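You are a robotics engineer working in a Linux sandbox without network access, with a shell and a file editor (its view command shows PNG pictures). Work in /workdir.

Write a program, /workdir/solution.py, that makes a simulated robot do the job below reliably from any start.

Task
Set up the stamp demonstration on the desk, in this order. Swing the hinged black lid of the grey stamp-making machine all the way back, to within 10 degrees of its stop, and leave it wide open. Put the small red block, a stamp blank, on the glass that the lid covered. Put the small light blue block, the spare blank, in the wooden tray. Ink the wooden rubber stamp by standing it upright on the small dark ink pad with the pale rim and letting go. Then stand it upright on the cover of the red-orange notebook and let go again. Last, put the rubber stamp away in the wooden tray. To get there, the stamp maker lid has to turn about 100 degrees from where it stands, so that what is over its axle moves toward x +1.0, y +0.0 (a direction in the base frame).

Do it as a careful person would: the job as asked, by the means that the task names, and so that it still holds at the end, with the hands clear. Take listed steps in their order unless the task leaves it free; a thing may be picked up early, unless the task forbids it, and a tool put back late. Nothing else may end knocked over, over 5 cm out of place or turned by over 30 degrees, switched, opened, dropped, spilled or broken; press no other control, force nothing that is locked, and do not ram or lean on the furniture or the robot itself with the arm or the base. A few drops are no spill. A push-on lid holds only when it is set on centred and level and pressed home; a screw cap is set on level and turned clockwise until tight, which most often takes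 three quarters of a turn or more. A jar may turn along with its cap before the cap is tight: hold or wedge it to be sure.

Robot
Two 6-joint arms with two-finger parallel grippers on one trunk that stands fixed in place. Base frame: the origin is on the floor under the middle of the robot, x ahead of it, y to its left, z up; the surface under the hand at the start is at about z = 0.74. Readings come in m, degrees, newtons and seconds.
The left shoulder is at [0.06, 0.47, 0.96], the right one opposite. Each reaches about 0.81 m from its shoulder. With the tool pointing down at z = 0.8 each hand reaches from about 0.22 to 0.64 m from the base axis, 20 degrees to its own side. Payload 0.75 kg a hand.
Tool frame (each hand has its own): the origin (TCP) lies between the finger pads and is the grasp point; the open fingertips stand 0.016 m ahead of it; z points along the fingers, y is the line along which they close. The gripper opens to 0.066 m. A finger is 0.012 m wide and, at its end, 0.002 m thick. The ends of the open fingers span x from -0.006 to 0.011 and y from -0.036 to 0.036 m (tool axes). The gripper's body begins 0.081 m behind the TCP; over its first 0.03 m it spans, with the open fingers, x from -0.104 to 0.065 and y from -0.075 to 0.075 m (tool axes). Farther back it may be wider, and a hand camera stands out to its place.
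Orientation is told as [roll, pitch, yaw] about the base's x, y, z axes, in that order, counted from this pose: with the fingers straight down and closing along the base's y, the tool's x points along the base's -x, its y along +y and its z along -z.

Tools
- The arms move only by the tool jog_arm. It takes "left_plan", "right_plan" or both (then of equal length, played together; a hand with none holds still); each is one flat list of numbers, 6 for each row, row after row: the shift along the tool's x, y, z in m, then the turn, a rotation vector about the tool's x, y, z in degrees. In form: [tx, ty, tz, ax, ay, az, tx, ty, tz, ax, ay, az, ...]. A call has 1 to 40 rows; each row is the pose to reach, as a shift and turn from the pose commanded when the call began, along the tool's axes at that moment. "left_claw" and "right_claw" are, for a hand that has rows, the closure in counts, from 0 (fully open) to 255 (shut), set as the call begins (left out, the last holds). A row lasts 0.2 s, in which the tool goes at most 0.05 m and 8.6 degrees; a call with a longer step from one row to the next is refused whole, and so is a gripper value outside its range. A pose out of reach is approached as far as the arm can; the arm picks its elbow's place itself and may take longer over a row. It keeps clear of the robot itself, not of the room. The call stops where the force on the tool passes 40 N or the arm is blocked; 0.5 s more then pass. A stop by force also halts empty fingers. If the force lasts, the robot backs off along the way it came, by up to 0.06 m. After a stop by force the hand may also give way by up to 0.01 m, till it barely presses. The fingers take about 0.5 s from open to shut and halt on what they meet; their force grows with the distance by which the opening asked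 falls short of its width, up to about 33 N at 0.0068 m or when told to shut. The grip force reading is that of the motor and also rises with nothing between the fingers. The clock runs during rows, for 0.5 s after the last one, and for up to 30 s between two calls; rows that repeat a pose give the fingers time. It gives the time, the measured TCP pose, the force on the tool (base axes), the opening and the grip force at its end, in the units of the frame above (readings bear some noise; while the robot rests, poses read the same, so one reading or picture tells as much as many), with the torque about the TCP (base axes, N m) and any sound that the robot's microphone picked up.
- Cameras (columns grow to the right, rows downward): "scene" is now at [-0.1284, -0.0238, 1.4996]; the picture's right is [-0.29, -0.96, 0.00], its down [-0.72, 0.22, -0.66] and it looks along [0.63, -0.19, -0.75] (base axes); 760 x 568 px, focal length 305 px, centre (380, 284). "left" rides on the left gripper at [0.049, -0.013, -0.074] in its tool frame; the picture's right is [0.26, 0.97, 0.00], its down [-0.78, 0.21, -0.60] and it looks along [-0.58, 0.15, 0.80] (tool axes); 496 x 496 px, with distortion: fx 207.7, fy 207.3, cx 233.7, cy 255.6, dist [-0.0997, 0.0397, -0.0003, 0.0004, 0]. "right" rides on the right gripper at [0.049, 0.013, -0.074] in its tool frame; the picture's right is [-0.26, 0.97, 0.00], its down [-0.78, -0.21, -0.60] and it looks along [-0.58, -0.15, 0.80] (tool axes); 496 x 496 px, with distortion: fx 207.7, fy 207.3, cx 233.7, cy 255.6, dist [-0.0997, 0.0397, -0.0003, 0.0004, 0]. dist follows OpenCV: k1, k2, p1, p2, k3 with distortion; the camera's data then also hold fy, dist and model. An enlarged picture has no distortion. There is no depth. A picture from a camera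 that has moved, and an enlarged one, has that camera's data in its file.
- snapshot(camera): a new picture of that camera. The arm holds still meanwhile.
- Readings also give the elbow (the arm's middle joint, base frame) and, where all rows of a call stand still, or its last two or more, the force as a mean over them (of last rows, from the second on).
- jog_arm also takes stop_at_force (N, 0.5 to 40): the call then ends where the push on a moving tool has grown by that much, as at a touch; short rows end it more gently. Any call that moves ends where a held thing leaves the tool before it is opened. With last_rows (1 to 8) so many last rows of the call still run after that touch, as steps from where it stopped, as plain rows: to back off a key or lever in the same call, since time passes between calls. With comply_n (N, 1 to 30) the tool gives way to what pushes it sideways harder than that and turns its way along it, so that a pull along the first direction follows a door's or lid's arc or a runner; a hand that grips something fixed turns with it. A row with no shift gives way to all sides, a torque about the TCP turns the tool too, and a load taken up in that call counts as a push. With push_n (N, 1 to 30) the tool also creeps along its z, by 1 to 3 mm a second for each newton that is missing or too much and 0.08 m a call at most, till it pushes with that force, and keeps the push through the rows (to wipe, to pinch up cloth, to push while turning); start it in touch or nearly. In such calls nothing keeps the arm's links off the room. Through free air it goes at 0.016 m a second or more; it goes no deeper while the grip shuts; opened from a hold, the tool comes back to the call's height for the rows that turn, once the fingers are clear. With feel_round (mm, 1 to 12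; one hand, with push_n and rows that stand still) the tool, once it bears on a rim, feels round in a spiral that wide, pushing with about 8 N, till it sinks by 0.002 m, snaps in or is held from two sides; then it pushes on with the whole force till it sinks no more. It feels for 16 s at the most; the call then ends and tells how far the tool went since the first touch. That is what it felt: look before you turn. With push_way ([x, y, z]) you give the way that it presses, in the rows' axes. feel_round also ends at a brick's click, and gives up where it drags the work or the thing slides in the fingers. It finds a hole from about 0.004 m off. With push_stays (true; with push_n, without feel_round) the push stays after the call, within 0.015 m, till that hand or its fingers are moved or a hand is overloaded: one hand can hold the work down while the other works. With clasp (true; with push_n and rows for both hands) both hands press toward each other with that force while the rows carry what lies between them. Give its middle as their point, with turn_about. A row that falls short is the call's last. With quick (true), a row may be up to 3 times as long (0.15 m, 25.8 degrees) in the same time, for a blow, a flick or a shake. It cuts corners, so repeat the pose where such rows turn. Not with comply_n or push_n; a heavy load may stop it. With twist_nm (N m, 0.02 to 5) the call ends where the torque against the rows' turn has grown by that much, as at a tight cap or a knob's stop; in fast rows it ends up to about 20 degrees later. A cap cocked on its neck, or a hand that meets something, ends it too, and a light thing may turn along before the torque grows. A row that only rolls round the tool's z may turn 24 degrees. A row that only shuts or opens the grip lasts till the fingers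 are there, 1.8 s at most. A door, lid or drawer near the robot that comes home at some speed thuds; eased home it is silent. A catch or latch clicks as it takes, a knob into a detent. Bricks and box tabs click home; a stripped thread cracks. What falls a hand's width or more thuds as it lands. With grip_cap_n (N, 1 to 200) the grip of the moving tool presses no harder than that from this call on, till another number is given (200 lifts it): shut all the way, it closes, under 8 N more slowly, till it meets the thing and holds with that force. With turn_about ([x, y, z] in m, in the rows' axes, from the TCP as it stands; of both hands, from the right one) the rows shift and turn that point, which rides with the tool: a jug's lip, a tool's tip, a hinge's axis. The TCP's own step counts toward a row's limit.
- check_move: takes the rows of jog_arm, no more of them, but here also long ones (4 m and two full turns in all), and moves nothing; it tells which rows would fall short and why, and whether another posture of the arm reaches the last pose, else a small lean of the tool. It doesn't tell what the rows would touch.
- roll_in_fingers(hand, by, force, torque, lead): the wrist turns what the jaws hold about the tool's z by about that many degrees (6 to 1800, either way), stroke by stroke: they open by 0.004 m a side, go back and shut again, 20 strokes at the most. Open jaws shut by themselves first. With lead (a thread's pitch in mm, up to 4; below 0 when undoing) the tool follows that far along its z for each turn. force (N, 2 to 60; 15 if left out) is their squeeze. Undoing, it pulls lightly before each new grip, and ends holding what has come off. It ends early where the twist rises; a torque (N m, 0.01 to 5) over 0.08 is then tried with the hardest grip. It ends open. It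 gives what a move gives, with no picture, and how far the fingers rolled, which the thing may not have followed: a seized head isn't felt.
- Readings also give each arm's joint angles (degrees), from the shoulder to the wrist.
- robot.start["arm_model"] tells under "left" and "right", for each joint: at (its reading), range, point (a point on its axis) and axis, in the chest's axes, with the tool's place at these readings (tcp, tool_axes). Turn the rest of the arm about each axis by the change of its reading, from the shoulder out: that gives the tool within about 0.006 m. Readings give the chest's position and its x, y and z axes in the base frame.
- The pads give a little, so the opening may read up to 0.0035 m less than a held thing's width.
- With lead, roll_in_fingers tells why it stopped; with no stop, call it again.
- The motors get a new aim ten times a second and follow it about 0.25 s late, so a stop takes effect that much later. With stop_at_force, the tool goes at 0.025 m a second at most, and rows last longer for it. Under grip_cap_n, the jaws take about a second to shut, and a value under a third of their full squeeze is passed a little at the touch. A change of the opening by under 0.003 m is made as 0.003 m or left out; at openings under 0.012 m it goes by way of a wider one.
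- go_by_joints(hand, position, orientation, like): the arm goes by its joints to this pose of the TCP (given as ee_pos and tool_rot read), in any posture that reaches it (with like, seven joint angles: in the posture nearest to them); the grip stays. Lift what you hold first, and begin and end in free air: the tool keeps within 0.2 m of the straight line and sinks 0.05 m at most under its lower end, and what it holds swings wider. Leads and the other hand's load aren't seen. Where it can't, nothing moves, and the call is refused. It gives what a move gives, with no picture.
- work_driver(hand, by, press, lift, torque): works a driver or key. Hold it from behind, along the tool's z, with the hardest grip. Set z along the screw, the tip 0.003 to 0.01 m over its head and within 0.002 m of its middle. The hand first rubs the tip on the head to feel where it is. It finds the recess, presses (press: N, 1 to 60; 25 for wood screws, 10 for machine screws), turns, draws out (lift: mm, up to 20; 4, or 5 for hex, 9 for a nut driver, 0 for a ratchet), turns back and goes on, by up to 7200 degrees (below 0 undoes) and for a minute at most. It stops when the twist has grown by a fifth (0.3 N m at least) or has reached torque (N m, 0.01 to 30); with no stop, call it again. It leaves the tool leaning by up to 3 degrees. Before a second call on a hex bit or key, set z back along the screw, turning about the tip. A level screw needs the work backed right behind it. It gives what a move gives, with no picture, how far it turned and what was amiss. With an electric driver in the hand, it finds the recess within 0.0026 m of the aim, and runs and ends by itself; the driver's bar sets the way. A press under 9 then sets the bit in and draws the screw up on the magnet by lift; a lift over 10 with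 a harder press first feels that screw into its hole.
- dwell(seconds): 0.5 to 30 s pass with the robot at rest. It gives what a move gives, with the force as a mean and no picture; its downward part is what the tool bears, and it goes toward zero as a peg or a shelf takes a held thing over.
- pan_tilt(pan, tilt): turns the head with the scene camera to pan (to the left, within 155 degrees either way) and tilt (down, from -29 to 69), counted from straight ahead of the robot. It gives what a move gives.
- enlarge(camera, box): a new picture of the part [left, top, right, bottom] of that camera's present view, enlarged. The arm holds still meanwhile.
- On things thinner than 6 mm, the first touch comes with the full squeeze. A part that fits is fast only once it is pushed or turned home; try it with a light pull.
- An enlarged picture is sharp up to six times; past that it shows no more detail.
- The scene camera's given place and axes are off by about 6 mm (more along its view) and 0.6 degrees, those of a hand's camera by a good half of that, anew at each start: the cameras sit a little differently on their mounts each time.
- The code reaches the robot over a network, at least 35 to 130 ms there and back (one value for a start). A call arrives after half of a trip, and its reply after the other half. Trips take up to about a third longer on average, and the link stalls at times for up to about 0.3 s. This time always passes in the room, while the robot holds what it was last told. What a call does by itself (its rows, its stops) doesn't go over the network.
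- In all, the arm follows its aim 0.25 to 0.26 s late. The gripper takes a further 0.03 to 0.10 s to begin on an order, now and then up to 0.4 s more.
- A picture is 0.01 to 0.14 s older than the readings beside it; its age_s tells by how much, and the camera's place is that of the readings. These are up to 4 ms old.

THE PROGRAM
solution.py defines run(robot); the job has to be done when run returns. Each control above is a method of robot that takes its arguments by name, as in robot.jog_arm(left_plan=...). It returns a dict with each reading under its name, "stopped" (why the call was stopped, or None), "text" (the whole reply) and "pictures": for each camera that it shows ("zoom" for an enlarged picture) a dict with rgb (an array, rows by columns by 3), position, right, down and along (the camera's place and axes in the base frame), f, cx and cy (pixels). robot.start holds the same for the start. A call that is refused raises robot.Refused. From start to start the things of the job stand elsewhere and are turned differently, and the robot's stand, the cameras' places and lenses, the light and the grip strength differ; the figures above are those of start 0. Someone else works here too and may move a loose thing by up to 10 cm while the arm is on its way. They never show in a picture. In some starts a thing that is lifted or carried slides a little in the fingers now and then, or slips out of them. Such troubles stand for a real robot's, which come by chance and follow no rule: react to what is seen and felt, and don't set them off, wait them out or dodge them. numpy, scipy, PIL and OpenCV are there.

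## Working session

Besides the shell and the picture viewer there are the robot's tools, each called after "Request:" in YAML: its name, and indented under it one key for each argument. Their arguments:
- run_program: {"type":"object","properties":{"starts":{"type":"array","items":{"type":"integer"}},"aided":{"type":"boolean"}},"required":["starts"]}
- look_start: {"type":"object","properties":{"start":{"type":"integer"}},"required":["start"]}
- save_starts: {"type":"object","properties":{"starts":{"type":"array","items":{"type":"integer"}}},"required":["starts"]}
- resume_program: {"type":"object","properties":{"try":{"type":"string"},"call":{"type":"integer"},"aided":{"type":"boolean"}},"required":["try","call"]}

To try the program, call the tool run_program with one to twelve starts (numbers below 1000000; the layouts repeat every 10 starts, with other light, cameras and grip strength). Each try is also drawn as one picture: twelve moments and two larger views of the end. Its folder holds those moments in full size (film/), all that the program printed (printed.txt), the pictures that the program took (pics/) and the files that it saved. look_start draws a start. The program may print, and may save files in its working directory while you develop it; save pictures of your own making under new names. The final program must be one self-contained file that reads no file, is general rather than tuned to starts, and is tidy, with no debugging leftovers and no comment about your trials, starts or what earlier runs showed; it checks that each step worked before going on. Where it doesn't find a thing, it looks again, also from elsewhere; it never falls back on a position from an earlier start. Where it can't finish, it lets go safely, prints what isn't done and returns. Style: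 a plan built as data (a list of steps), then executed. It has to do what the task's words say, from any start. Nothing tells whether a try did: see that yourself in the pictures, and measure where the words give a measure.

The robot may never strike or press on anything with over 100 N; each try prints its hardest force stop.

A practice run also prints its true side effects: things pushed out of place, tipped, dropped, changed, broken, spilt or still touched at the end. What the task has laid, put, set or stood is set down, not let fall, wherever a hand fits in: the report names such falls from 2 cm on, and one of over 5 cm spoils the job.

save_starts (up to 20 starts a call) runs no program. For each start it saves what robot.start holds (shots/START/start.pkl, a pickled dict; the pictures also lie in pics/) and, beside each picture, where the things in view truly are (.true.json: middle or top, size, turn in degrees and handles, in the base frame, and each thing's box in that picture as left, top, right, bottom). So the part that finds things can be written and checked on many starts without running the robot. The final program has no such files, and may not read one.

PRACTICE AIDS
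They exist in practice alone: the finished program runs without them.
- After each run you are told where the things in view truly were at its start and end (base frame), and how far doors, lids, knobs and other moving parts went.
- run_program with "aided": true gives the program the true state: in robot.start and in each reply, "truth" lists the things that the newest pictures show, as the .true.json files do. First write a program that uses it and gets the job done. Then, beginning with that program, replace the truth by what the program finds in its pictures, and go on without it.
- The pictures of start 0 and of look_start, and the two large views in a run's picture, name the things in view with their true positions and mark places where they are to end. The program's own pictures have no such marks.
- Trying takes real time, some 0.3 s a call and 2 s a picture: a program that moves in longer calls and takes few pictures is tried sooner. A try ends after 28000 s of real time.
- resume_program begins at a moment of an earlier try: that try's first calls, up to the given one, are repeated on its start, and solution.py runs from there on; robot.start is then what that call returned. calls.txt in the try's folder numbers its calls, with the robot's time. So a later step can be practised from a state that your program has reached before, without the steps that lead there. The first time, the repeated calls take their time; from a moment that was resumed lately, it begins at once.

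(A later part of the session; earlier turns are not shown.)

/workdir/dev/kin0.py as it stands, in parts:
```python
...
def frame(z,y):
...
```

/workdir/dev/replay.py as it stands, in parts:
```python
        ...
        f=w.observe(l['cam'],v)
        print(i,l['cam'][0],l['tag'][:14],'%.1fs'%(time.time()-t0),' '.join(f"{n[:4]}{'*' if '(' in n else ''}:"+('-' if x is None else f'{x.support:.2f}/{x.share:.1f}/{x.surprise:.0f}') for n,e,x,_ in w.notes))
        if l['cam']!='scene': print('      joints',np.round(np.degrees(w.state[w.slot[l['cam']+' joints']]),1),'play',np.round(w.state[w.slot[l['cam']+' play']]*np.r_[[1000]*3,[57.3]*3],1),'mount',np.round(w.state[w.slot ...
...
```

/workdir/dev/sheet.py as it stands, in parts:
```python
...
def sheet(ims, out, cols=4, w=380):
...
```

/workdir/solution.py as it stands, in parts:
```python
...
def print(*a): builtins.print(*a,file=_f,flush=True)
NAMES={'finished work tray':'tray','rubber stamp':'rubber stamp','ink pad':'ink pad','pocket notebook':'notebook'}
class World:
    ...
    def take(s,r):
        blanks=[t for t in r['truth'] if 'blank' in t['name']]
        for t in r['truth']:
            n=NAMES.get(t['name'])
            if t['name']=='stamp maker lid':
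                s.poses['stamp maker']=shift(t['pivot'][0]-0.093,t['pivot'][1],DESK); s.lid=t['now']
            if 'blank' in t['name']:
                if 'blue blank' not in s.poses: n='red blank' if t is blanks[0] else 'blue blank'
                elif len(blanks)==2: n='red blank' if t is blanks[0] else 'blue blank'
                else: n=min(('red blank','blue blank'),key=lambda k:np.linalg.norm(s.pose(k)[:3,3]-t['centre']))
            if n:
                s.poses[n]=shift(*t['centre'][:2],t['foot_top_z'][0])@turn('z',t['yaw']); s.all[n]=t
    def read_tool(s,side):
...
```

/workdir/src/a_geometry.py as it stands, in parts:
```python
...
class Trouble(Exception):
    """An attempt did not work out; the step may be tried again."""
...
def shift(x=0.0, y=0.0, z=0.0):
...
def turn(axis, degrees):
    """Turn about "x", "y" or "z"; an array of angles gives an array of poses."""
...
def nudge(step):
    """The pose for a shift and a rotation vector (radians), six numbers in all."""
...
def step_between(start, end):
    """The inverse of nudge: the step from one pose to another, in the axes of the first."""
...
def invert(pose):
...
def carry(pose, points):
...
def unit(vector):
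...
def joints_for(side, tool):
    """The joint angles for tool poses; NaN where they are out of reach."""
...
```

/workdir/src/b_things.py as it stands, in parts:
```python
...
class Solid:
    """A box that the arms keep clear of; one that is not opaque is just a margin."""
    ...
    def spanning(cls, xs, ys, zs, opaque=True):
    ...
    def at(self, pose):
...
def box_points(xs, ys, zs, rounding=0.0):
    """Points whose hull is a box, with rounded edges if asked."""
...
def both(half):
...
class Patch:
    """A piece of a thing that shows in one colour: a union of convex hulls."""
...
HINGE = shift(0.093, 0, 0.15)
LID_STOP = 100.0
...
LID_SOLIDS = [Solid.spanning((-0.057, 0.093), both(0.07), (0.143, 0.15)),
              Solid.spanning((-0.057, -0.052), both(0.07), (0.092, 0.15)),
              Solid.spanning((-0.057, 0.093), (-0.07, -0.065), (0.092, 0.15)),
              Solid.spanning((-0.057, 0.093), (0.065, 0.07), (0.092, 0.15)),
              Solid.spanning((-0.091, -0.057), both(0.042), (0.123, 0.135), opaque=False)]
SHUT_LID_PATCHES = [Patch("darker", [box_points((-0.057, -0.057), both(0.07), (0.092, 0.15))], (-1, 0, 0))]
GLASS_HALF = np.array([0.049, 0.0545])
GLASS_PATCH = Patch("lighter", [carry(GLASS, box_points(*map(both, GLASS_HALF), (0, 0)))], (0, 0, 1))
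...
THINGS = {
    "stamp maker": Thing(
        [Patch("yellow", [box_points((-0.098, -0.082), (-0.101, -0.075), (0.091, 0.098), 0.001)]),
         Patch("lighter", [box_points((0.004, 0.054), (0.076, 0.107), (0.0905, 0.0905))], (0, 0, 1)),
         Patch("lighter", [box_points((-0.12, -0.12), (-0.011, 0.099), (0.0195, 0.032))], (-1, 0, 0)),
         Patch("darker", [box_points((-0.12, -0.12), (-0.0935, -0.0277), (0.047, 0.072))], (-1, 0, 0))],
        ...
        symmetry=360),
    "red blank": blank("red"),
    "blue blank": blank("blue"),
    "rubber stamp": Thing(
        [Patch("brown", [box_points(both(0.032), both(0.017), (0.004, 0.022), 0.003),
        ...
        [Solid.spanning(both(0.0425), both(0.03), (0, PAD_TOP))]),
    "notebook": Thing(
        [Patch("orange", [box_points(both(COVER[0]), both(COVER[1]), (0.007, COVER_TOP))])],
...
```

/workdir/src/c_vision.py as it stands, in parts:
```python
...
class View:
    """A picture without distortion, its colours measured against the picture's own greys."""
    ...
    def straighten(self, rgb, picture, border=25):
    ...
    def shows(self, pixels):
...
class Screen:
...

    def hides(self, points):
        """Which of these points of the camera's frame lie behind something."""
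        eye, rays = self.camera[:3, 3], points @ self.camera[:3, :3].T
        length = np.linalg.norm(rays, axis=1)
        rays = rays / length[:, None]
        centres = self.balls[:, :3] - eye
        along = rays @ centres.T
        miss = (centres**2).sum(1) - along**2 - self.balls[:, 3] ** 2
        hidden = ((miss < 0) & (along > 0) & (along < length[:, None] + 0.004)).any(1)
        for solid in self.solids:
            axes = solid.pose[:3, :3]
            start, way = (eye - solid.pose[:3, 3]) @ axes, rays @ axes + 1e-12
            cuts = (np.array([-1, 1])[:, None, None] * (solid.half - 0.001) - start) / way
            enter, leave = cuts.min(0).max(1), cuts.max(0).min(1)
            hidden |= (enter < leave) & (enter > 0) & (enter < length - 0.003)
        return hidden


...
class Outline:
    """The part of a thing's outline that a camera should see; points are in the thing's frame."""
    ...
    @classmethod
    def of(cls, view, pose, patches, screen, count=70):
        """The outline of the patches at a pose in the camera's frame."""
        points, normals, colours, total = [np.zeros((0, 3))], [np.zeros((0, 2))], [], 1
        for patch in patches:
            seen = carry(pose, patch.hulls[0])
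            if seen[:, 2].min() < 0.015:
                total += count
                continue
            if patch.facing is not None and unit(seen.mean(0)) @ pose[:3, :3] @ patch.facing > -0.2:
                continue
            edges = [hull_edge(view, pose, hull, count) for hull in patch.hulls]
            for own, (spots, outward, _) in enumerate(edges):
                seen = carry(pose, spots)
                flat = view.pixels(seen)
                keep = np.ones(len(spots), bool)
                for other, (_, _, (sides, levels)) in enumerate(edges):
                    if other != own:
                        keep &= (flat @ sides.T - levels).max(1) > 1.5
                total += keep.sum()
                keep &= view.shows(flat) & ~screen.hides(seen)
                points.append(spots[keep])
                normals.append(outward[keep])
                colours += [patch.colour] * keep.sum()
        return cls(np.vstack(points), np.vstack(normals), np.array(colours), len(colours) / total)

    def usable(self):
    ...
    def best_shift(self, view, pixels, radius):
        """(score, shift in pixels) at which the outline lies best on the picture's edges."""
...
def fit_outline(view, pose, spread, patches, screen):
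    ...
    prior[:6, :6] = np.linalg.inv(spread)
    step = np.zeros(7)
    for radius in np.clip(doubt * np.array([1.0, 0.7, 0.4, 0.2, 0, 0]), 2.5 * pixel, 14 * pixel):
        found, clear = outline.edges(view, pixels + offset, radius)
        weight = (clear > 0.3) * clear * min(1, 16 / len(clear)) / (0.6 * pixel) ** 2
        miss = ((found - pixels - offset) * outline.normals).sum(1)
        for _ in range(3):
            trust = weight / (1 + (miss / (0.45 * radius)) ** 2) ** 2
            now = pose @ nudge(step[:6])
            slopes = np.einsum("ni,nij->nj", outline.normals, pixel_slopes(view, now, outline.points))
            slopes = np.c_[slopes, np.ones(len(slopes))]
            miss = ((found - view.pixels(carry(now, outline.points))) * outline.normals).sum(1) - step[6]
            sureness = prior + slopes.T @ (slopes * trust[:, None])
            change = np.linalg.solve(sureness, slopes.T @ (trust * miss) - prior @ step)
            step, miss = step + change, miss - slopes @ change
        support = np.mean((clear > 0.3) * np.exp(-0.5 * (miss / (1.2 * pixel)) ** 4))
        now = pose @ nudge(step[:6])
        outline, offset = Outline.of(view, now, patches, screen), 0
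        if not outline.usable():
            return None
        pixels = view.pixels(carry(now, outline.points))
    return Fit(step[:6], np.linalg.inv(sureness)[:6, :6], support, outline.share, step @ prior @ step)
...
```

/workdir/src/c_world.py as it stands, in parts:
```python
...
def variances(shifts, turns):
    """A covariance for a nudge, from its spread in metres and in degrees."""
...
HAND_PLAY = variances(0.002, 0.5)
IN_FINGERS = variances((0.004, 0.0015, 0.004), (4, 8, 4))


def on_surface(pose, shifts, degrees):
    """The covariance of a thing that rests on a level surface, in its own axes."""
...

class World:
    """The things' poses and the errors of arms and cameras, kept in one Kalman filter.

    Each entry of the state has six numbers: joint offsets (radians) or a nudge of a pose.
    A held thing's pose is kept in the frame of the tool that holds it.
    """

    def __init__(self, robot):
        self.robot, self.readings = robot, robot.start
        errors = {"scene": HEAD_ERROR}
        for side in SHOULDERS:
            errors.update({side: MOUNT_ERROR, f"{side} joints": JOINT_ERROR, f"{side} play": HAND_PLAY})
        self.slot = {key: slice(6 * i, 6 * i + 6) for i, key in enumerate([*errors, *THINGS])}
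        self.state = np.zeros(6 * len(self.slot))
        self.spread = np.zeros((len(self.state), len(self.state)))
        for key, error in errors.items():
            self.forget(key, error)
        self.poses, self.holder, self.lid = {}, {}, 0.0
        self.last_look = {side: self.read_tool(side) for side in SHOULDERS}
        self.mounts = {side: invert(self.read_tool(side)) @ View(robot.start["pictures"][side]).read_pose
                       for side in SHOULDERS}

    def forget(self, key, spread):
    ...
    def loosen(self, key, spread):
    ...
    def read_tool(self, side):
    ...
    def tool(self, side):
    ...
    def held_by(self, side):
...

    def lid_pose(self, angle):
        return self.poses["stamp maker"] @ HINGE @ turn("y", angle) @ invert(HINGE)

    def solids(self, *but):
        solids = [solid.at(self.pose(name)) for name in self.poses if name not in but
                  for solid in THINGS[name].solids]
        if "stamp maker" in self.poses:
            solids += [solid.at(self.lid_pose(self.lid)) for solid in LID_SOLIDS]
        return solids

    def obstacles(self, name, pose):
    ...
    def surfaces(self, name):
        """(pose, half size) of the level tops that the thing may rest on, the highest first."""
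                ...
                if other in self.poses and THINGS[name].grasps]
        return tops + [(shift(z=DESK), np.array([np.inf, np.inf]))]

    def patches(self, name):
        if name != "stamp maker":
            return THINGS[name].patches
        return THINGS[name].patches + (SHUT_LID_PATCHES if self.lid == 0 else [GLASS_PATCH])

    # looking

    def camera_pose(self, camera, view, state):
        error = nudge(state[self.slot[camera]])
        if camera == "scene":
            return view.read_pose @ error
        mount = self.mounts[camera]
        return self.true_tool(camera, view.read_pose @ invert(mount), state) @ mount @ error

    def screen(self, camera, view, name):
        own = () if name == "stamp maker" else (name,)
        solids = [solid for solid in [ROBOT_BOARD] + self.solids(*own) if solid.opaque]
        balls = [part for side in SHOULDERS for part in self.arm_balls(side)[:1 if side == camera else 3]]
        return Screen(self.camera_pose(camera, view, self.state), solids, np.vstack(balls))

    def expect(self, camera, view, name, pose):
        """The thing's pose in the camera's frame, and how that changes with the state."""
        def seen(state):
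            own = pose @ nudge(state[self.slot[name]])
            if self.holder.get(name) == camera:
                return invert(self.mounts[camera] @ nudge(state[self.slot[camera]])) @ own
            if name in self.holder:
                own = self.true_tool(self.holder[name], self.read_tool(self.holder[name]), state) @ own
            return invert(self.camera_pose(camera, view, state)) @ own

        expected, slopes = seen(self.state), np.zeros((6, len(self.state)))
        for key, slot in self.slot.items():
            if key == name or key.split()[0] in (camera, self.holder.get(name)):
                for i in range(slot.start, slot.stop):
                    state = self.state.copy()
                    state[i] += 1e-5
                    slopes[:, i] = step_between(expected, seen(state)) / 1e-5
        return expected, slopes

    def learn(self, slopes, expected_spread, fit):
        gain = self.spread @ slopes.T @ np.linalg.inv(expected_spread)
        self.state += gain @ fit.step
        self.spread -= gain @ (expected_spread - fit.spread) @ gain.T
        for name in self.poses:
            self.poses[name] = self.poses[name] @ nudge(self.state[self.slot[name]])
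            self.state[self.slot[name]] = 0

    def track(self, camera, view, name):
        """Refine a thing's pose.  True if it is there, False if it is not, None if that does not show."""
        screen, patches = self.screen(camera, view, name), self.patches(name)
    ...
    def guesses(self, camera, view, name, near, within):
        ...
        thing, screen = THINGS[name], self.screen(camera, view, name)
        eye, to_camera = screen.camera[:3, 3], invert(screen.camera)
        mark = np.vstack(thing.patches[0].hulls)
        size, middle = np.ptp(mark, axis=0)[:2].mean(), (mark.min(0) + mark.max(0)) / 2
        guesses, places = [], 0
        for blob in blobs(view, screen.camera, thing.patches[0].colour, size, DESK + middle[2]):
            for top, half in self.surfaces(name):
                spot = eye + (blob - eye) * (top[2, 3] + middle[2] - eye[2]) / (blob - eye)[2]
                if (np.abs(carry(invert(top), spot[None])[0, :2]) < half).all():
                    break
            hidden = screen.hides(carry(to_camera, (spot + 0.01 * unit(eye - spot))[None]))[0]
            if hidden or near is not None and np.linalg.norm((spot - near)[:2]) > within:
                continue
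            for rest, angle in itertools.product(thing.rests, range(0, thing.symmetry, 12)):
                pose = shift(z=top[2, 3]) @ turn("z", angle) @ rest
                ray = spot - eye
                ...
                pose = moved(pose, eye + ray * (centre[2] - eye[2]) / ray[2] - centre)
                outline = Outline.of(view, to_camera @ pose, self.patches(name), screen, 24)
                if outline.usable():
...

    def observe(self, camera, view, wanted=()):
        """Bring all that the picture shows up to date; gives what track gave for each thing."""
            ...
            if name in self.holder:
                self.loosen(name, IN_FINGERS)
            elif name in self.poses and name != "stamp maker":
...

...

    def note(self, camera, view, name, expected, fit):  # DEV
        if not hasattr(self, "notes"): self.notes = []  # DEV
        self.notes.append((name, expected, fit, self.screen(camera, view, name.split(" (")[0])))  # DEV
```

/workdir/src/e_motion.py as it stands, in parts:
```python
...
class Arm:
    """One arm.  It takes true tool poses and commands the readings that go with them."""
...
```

View /workdir/tmp/a.png

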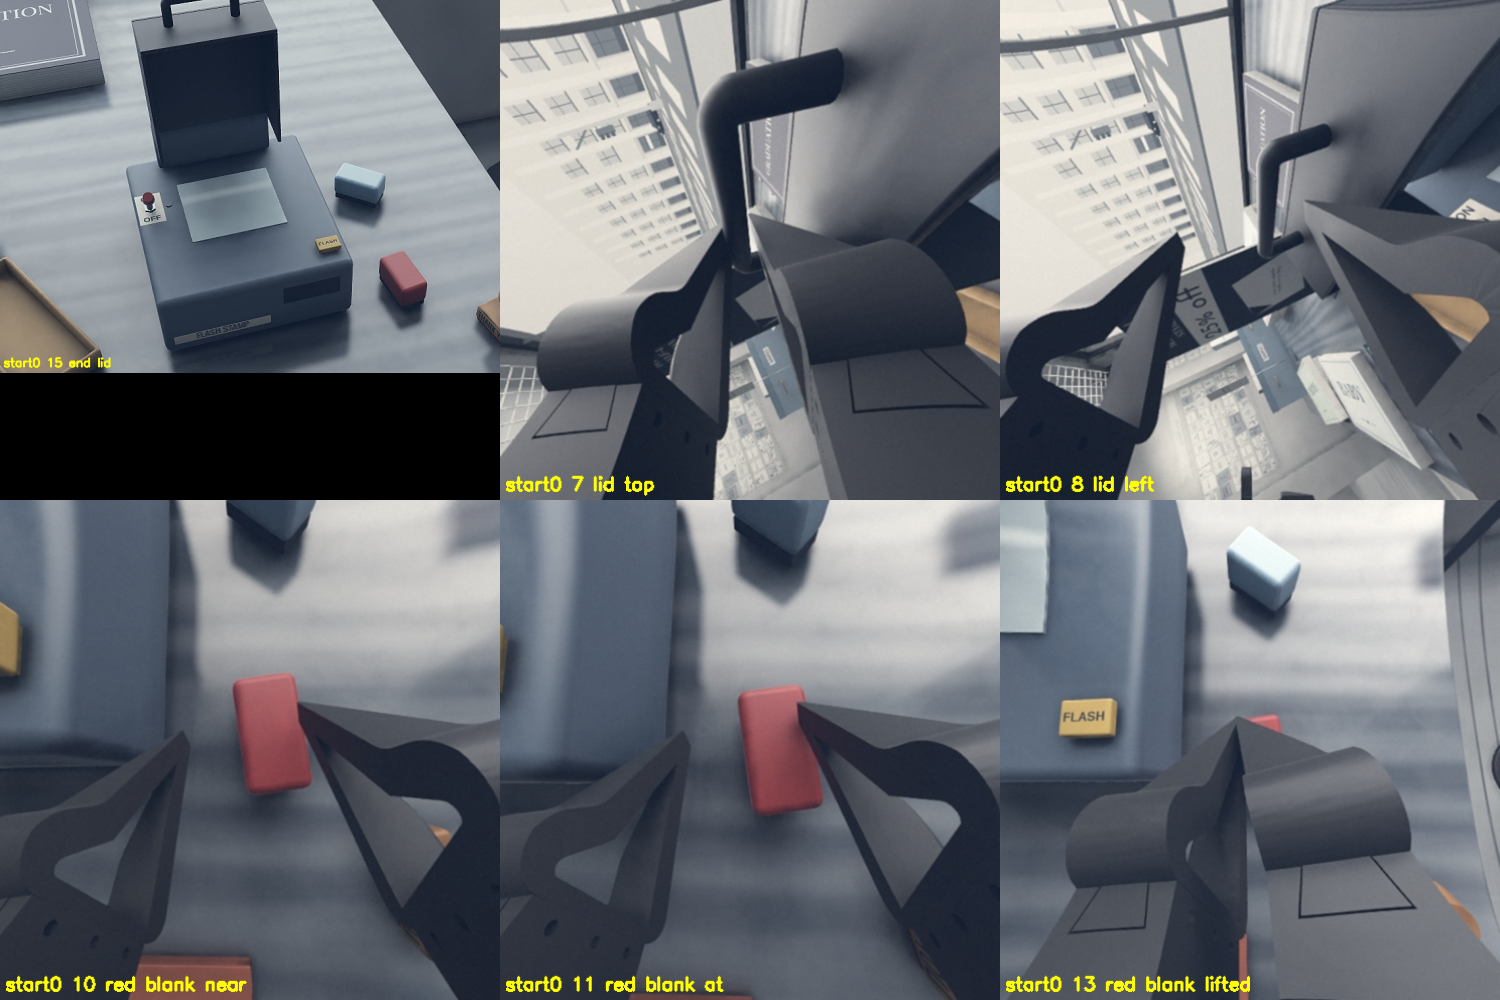

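```bash
cd /workdir; python3 - <<'EOF'
import re
def sub(f,a,b,n=1):
    s=open(f).read(); assert s.count(a)>=1,(f,a); open(f,'w').write(s.replace(a,b) if n==0 else s.replace(a,b,n))
V='src/c_vision.py'
sub(V,'''    def hides(self, points):
        """Which of these points of the camera's frame lie behind something."""
        eye, rays = self.camera[:3, 3], points @ self.camera[:3, :3].T
        length = np.linalg.norm(rays, axis=1)
        rays = rays / length[:, None]
        centres = self.balls[:, :3] - eye
        along = rays @ centres.T
        miss = (centres**2).sum(1) - along**2 - self.balls[:, 3] ** 2
        hidden = ((miss < 0) & (along > 0) & (along < length[:, None] + 0.004)).any(1)
        for solid in self.solids:
''','''    def rays(self, points):
        rays = points @ self.camera[:3, :3].T
        return unit(rays), np.linalg.norm(rays, axis=1)

    def behind_arms(self, points):
        """Which of these points of the camera's frame an arm hides."""
        (rays, length), centres = self.rays(points), self.balls[:, :3] - self.camera[:3, 3]
        along = rays @ centres.T
        miss = (centres**2).sum(1) - along**2 - self.balls[:, 3] ** 2
        return ((miss < 0) & (along > 0) & (along < length[:, None] + 0.004)).any(1)

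    def behind_things(self, points):
        (rays, length), eye = self.rays(points), self.camera[:3, 3]
        hidden = np.zeros(len(points), bool)
        for solid in self.solids:
''')
sub(V,'''    def of(cls, view, pose, patches, screen, count=70):
        """The outline of the patches at a pose in the camera's frame."""
        points,''','''    def of(cls, view, expected, patches, screen, step=np.zeros(6), count=70):
        """The outline of the patches, a step away from their expected pose in the camera's frame."""
        pose = expected @ nudge(step)
        points,''')
sub(V,'''                keep &= view.shows(flat) & ~screen.hides(seen)
''','''                keep &= view.shows(flat) & ~screen.behind_arms(seen)
                keep &= ~screen.behind_things(carry(expected, spots))
''')
sub(V,'''        now = pose @ nudge(step[:6])
        outline, offset = Outline.of(view, now, patches, screen), 0
        if not outline.usable():
            return None
        pixels = view.pixels(carry(now, outline.points))
''','''        outline, offset = Outline.of(view, pose, patches, screen, step[:6]), 0
        if not outline.usable():
            return None
        pixels = view.pixels(carry(pose @ nudge(step[:6]), outline.points))
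''')
W='src/c_world.py'
sub(W,'''            hidden = screen.hides(carry(to_camera, (spot + 0.01 * unit(eye - spot))[None]))[0]
''','''            front = carry(to_camera, (spot + 0.01 * unit(eye - spot))[None])
            hidden = screen.behind_arms(front)[0] or screen.behind_things(front)[0]
''')
sub(W,'self.patches(name), screen, 24)','self.patches(name), screen, count=24)')
sub(W,'''IN_FINGERS = variances((0.004, 0.0015, 0.004), (4, 8, 4))
''','''IN_FINGERS = variances((0.003, 0.0015, 0.003), (3, 7, 3))
''')
sub(W,'''class World:''','''def in_fingers(pose):
    """The covariance, in its own axes, of a thing that may have slid from that pose in the tool."""
    axes = np.kron(np.eye(2), pose[:3, :3].T)
    axes[:3, 3:] = pose[:3, :3].T @ np.cross(np.eye(3), pose[:3, 3]).T
    return axes @ IN_FINGERS @ axes.T


class World:''')
sub(W,'self.loosen(name, IN_FINGERS)','self.loosen(name, in_fingers(self.poses[name]))')
sub(W,'''        self.poses, self.holder, self.lid = {}, {}, 0.0
''','''        self.poses, self.holder, self.lid = {}, {}, 0.0
        self.head = View(robot.start["pictures"]["scene"])
''')
sub(W,'''    def lid_pose(self, angle):
        return self.poses["stamp maker"] @ HINGE @ turn("y", angle) @ invert(HINGE)

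    def solids(self, *but):
        solids = [solid.at(self.pose(name)) for name in self.poses if name not in but
                  for solid in THINGS[name].solids]
        if "stamp maker" in self.poses:
            solids += [solid.at(self.lid_pose(self.lid)) for solid in LID_SOLIDS]
        return solids
''','''    def take_hold(self, name, side):
        self.poses[name] = invert(self.tool(side)) @ self.poses[name]
        self.holder[name] = side
        self.forget(name, in_fingers(self.poses[name]))

    def let_go(self, name):
        """The thing is taken to stand upright on whatever lies under it."""
        pose = self.pose(name)
        del self.holder[name]
        heading = np.degrees(np.arctan2(pose[1, 0], pose[0, 0]))
        self.poses[name] = shift(*pose[:2, 3], self.level_under(name, pose[:3, 3])) @ turn("z", heading)
        self.forget(name, on_surface(self.poses[name], 0.004, 6))

    def lose(self, name):
        self.holder.pop(name, None)
        self.poses.pop(name, None)

    def lid_pose(self, angle):
        return self.poses["stamp maker"] @ HINGE @ turn("y", angle) @ invert(HINGE)

    def solids(self, *but):
        solids = [solid.at(self.pose(name)) for name in self.poses if name not in but
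                  for solid in THINGS[name].solids]
        if "stamp maker" in self.poses and "lid" not in but:
            solids += [solid.at(self.lid_pose(self.lid)) for solid in LID_SOLIDS + [LID_HANDLE]]
        return solids
''')
sub(W,'''    def patches(self, name):''','''    def level_under(self, name, point):
        return next(top[2, 3] for top, half in self.surfaces(name) if lies_over(top, half, point))

    def patches(self, name):''')
sub(W,'''                if (np.abs(carry(invert(top), spot[None])[0, :2]) < half).all():
''','''                if lies_over(top, half, spot):
''')
sub(W,'''def in_fingers(pose):''','''def lies_over(top, half, point):
    return (np.abs(carry(invert(top), point[None])[0, :2]) < half).all()


def in_fingers(pose):''')
sub(W,'''    # looking

''','''    # looking

    def look(self, side, *wanted):
        """Look with a hand's camera."""
        return self.observe(side, View(self.robot.snapshot(camera=side)["pictures"][side]), wanted)

    def close_up(self, point, half):
        """An enlarged picture of the head's camera that shows this much around a point."""
        seen = carry(invert(self.head.read_pose), np.array([point]))[0]
        size = np.array(self.head.valid.shape[::-1])
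        reach = np.minimum(self.head.focal * half / seen[2] * size / size[1], size / 2)
        middle = np.clip(self.head.pixels(seen), reach, size - reach)
        box = np.r_[middle - reach, middle + reach].round().astype(int).tolist()
        return View(self.robot.enlarge(camera="scene", box=box)["pictures"]["zoom"])

    def glance(self, point, *wanted, half=0.2):
        """Look at a place with the head's camera."""
        return self.observe("scene", self.close_up(point, half), wanted)

    def measure_lid(self):
        """Find the angle at which the lid's outline lies best on the head's picture."""
        view = self.close_up((self.poses["stamp maker"] @ HINGE)[:3, 3], 0.23)
        self.observe("scene", view)
        screen = self.screen("scene", view, "lid")
        angles, scores = np.arange(0.0, LID_STOP + 6), []
        for angle in angles:
            pose = invert(screen.camera) @ self.lid_pose(angle)
            outline = Outline.of(view, pose, LID_PATCHES, screen, count=200)
            pixels = view.pixels(carry(pose, outline.points))
            scores.append(outline.best_shift(view, pixels, 1)[0] if outline.usable() else 0)
        print("lid scores", np.round(scores[::10], 2), np.round(scores[84:], 2), "best", angles[np.argmax(scores)], max(scores), self.truth_lid())  # DEV
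        if max(scores) < 0.3:
            raise Trouble("the lid is not to be seen")
        self.lid = angles[np.argmax(scores)]
        return self.lid

''')
sub(W,'''    def observe(self, camera, view, wanted=()):''','''    def observe(self, camera, view, wanted=()):''')
s=open(W).read(); s=s[:s.index("\n    def note(self")]; open(W,'w').write(s)
B='src/b_things.py'
sub(B,''',
              Solid.spanning((-0.091, -0.057), both(0.042), (0.123, 0.135), opaque=False)]
''',''']
LID_HANDLE = Solid.spanning((-0.091, -0.057), both(0.042), (0.123, 0.135), opaque=False)
LID_PATCHES = [Patch("darker", [box_points((-0.057, 0.093), both(0.07), (0.092, 0.15))]),
               Patch("darker", [box_points((-0.057, 0.093), both(0.07), (0.092, 0.092))], (0, 0, -1))]
''')
EOF
cat > dev/hooks.py <<'EOF'

# ---- DEV hooks: logging only
import pickle as _pk, time as _time, builtins as _bi, os as _os, traceback as _tb, copy as _copy
_f=open('log.txt','w')
def print(*a): _bi.print(*a,file=_f,flush=True)
np.set_printoptions(linewidth=220,suppress=True)
_N={'finished work tray':'tray','rubber stamp':'rubber stamp','ink pad':'ink pad','pocket notebook':'notebook'}
_D=dict(pic=None,truth=None,n=0,lid=None,moves=[],notes=[],log=[])
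class _Spy:
    def __init__(s,r): s._r=r; s.start=r.start; s.Refused=r.Refused
    def __getattr__(s,k):
        f=getattr(s._r,k)
        def g(**kw):
            r=f(**kw)
            if r.get('pictures'): _D['pic']=list(r['pictures'].values())[0]; _D['truth']=r.get('truth')
            for t in r.get('truth') or []:
                if t['name']=='stamp maker lid': _D['lid']=t['now']
            for kk,v in r.items():
                if ('sound' in kk or 'hear' in kk) and v: print('      SOUND',kk,v)
            return r
        return g
def _note(self,camera,view,name,expected,fit): _D['notes'].append((name,expected,fit,self.screen(camera,view,name.split(' (')[0])))
World.note=_note
World.truth_lid=lambda s:_D['lid']
_obs=World.observe
def _observe(self,camera,view,wanted=()):
    _D['notes']=[]; t0=_time.time(); pic=_D['pic']; n=_D['n']; _D['n']+=1
    before={k:_copy.deepcopy(v) for k,v in self.__dict__.items() if k not in('robot','head','readings')}
    before['readings']={k:v for k,v in self.readings.items() if k not in('pictures','text','truth')}
    found=_obs(self,camera,view,wanted)
    ok,jpg=cv2.imencode('.png',pic['rgb'])
    _D['log'].append(dict(cam=camera,wanted=wanted,pic={**pic,'rgb':jpg},before=before,truth=_D['truth']))
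    print(f"  [{n}] {camera} {wanted} {_time.time()-t0:.1f}s",' '.join(f"{k[:4]}{'*' if '(' in k else ''}:"+('-' if x is None else f'{x.support:.2f}/{x.share:.1f}/{x.surprise:.0f}') for k,e,x,_ in _D['notes']))
    out=[]
    for name in self.poses:
        if not (found.get(name) or name in wanted or name in self.holder): continue
        P=self.pose(name); h={'rubber stamp':0.037,'red blank':0.019,'blue blank':0.019}.get(name,0); c=(P@shift(z=h))[:3,3]
        ts=[t for t in _D['truth'] or [] if _N.get(t['name'])==name or ('blank' in name and 'blank' in t['name'])]
        if ts:
            t=min(ts,key=lambda t:np.linalg.norm(t['centre']-c)); e=(c-t['centre'])*1000
            if not h: e[2]=(P[2,3]-t['foot_top_z'][0])*1000
            y=(np.degrees(np.arctan2(P[1,0],P[0,0]))-t['yaw']+90)%180-90
            if name in wanted or name in self.holder or np.linalg.norm(e)>5: out.append(f"{name}: true {t['centre']} yaw {t['yaw']} tilt {t['tilt']} foot {t['foot_top_z'][0]} err {np.round(e,1)} {y:.0f} tilt~{np.degrees(np.arccos(np.clip(P[2,2],-1,1))):.0f}")
    for o in out: print('        ',o)
    if 'dist' in pic:
        u=_copy.copy(view); u.centre=u.centre-25; u.valid=np.ones(pic['rgb'].shape[:2],'f4'); im=np.clip(u.straighten(pic['rgb'].astype('f4'),pic),0,255).astype('u1')
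    else: im=pic['rgb'].copy()
    for name,exp,fit,screen in _D['notes']:
        if exp is None: continue
        st=fit.step if fit else np.zeros(6); o=Outline.of(view,exp,self.patches(name.split(' (')[0]),screen,st)
        col=(255,255,0) if not fit else (0,255,0) if fit.support>0.55 and fit.surprise<30 else (255,0,255)
        if len(o.points):
            for q in view.pixels(carry(exp@nudge(st),o.points)): cv2.circle(im,(int(q[0]+.5),int(q[1]+.5)),1,col,-1)
    cv2.putText(im,f"{n} {camera} {' '.join(wanted)}",(5,im.shape[0]-10),0,0.6,(255,255,0),2)
    _D['log'][-1]['overlay']=cv2.imencode('.jpg',im,[cv2.IMWRITE_JPEG_QUALITY,88])[1]
    return found
World.observe=_observe
def _trace(self,reply,rows):
    rd=self.world.read_tool(self.side); miss=step_between(rows[-1],rd)
    _D['moves'].append(dict(side=self.side,rows=joints_for(self.side,np.array(rows)),q=joints_for(self.side,rd),stopped=reply['stopped'],held=self.world.held_by(self.side),t=reply['time']))
    print(f"      {self.side[0]} t={reply['time']} n={len(rows)} p={np.round(self.tool[:3,3],3)} lag={np.round(rows[-1][:3,:3]@miss[:3]*1000,1)} {np.degrees(np.linalg.norm(miss[3:])):.1f} gap={self.gap} q={np.round(joints_for(self.side,self.tool))}",reply['stopped'] or '')
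Arm.trace=_trace
_run=run
def run(robot):
    t0=_time.time()
    try: _run(_Spy(robot))
    except Exception: print(_tb.format_exc()); _bi.print(_tb.format_exc()[-600:])
    finally:
        _pk.dump(dict(log=_D['log'],moves=_D['moves']),open('log.pkl','wb'))
        _f.close()
        _bi.print('looks',_D['n'],'real %.0fs'%(_time.time()-t0)); _bi.print(''.join(l[:150] for l in open('log.txt') if l[0] not in ' l')[-900:])
EOF
cat > dev/build.sh <<'EOF'
#!/bin/bash
cd /workdir
F="src/a_geometry.py src/b_things.py src/c_vision.py src/c_world.py src/d_planner.py src/e_motion.py src/f_steps.py"
if [ "$1" = final ]; then cat $F | grep -v '# DEV$' > solution.py; else cat $F dev/hooks.py > solution.py; fi
python3 -m py_compile solution.py && rm -rf __pycache__ && wc -l solution.py
EOF
chmod +x dev/build.sh
cat > dev/show.py <<'EOF'
import sys,glob; sys.path.insert(0,'/workdir/dev')
from sheet import *
ims=[]
for a in sys.argv[2:]:
    run,idx=a.split(':'); L=pickle.load(open(f'/workdir/runs/{run}/log.pkl','rb'))['log']
    for i in idx.split(','):
        for k in (range(int(i.split('-')[0]),int(i.split('-')[1])+1) if '-' in i else [int(i)]):
            if k<len(L): ims.append(cv2.imdecode(L[k]['overlay'],1))
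c=int(sys.argv[1]); sheet(ims,'/workdir/tmp/a.png',c,min(546,1500//c))
EOF
cat dev/fake.py
```

```text
import pickle, json, sys, numpy as np, os
ns={}; exec(open('/workdir/solution.py').read(),ns); globals().update(ns)
s=int(sys.argv[1])
st=pickle.load(open(f'/workdir/shots/{s}/start.pkl','rb')); st['truth']=json.load(open(f'/workdir/shots/{s}/pics/000_scene.true.json'))['things']
w=World(type('R',(),{'start':st})); w.lid=100
for t in (0,30,60,100,103): print(np.round(joints_for('right',bar_tool(w,t))),end=' ')
print()
import time
for name,f in (('red blank',glass_spots),('blue blank',tray_spots),('rubber stamp',pad_spots),('rubber stamp',cover_spots),('rubber stamp',tray_spots)):
    for hop in range(2):
        t0=time.time()
        grips={s:grips_for(w,name,s,w.pose(name)) for s in SHOULDERS}
        plans=[best_landing(w,name,grips[s][:150],f(w,name)) for s in SHOULDERS]
        cost,grip,spot=min(plans,key=lambda p:p[0]); final=cost<4.5 or hop
        if not final:
            cost,grip,spot=min([best_landing(w,name,grips[s][:100],relay_spots(w,name,o)) for s,o in (('left','right'),('right','left')) if grips[s] and (not grips[o] or grips[o][0].cost>grips[s][0].cost)],key=lambda p:p[0])
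        T=w.pose(name)@grip.grasp
        print('  ',name[:6],f.__name__[:5],'direct',[round(float(p[0]),1) for p in plans],grip.side,'final' if final else 'relay',round(cost,1),'grip',round(grip.cost,1),grip.opening,'tilt',round(np.degrees(np.arccos(-T[2,2]))),'lean',round(np.degrees(np.arcsin(T[2,1]))),np.round(spot[:2,3],2),'%.1fs'%(time.time()-t0))
        w.poses[name]=spot
        if final: break
```

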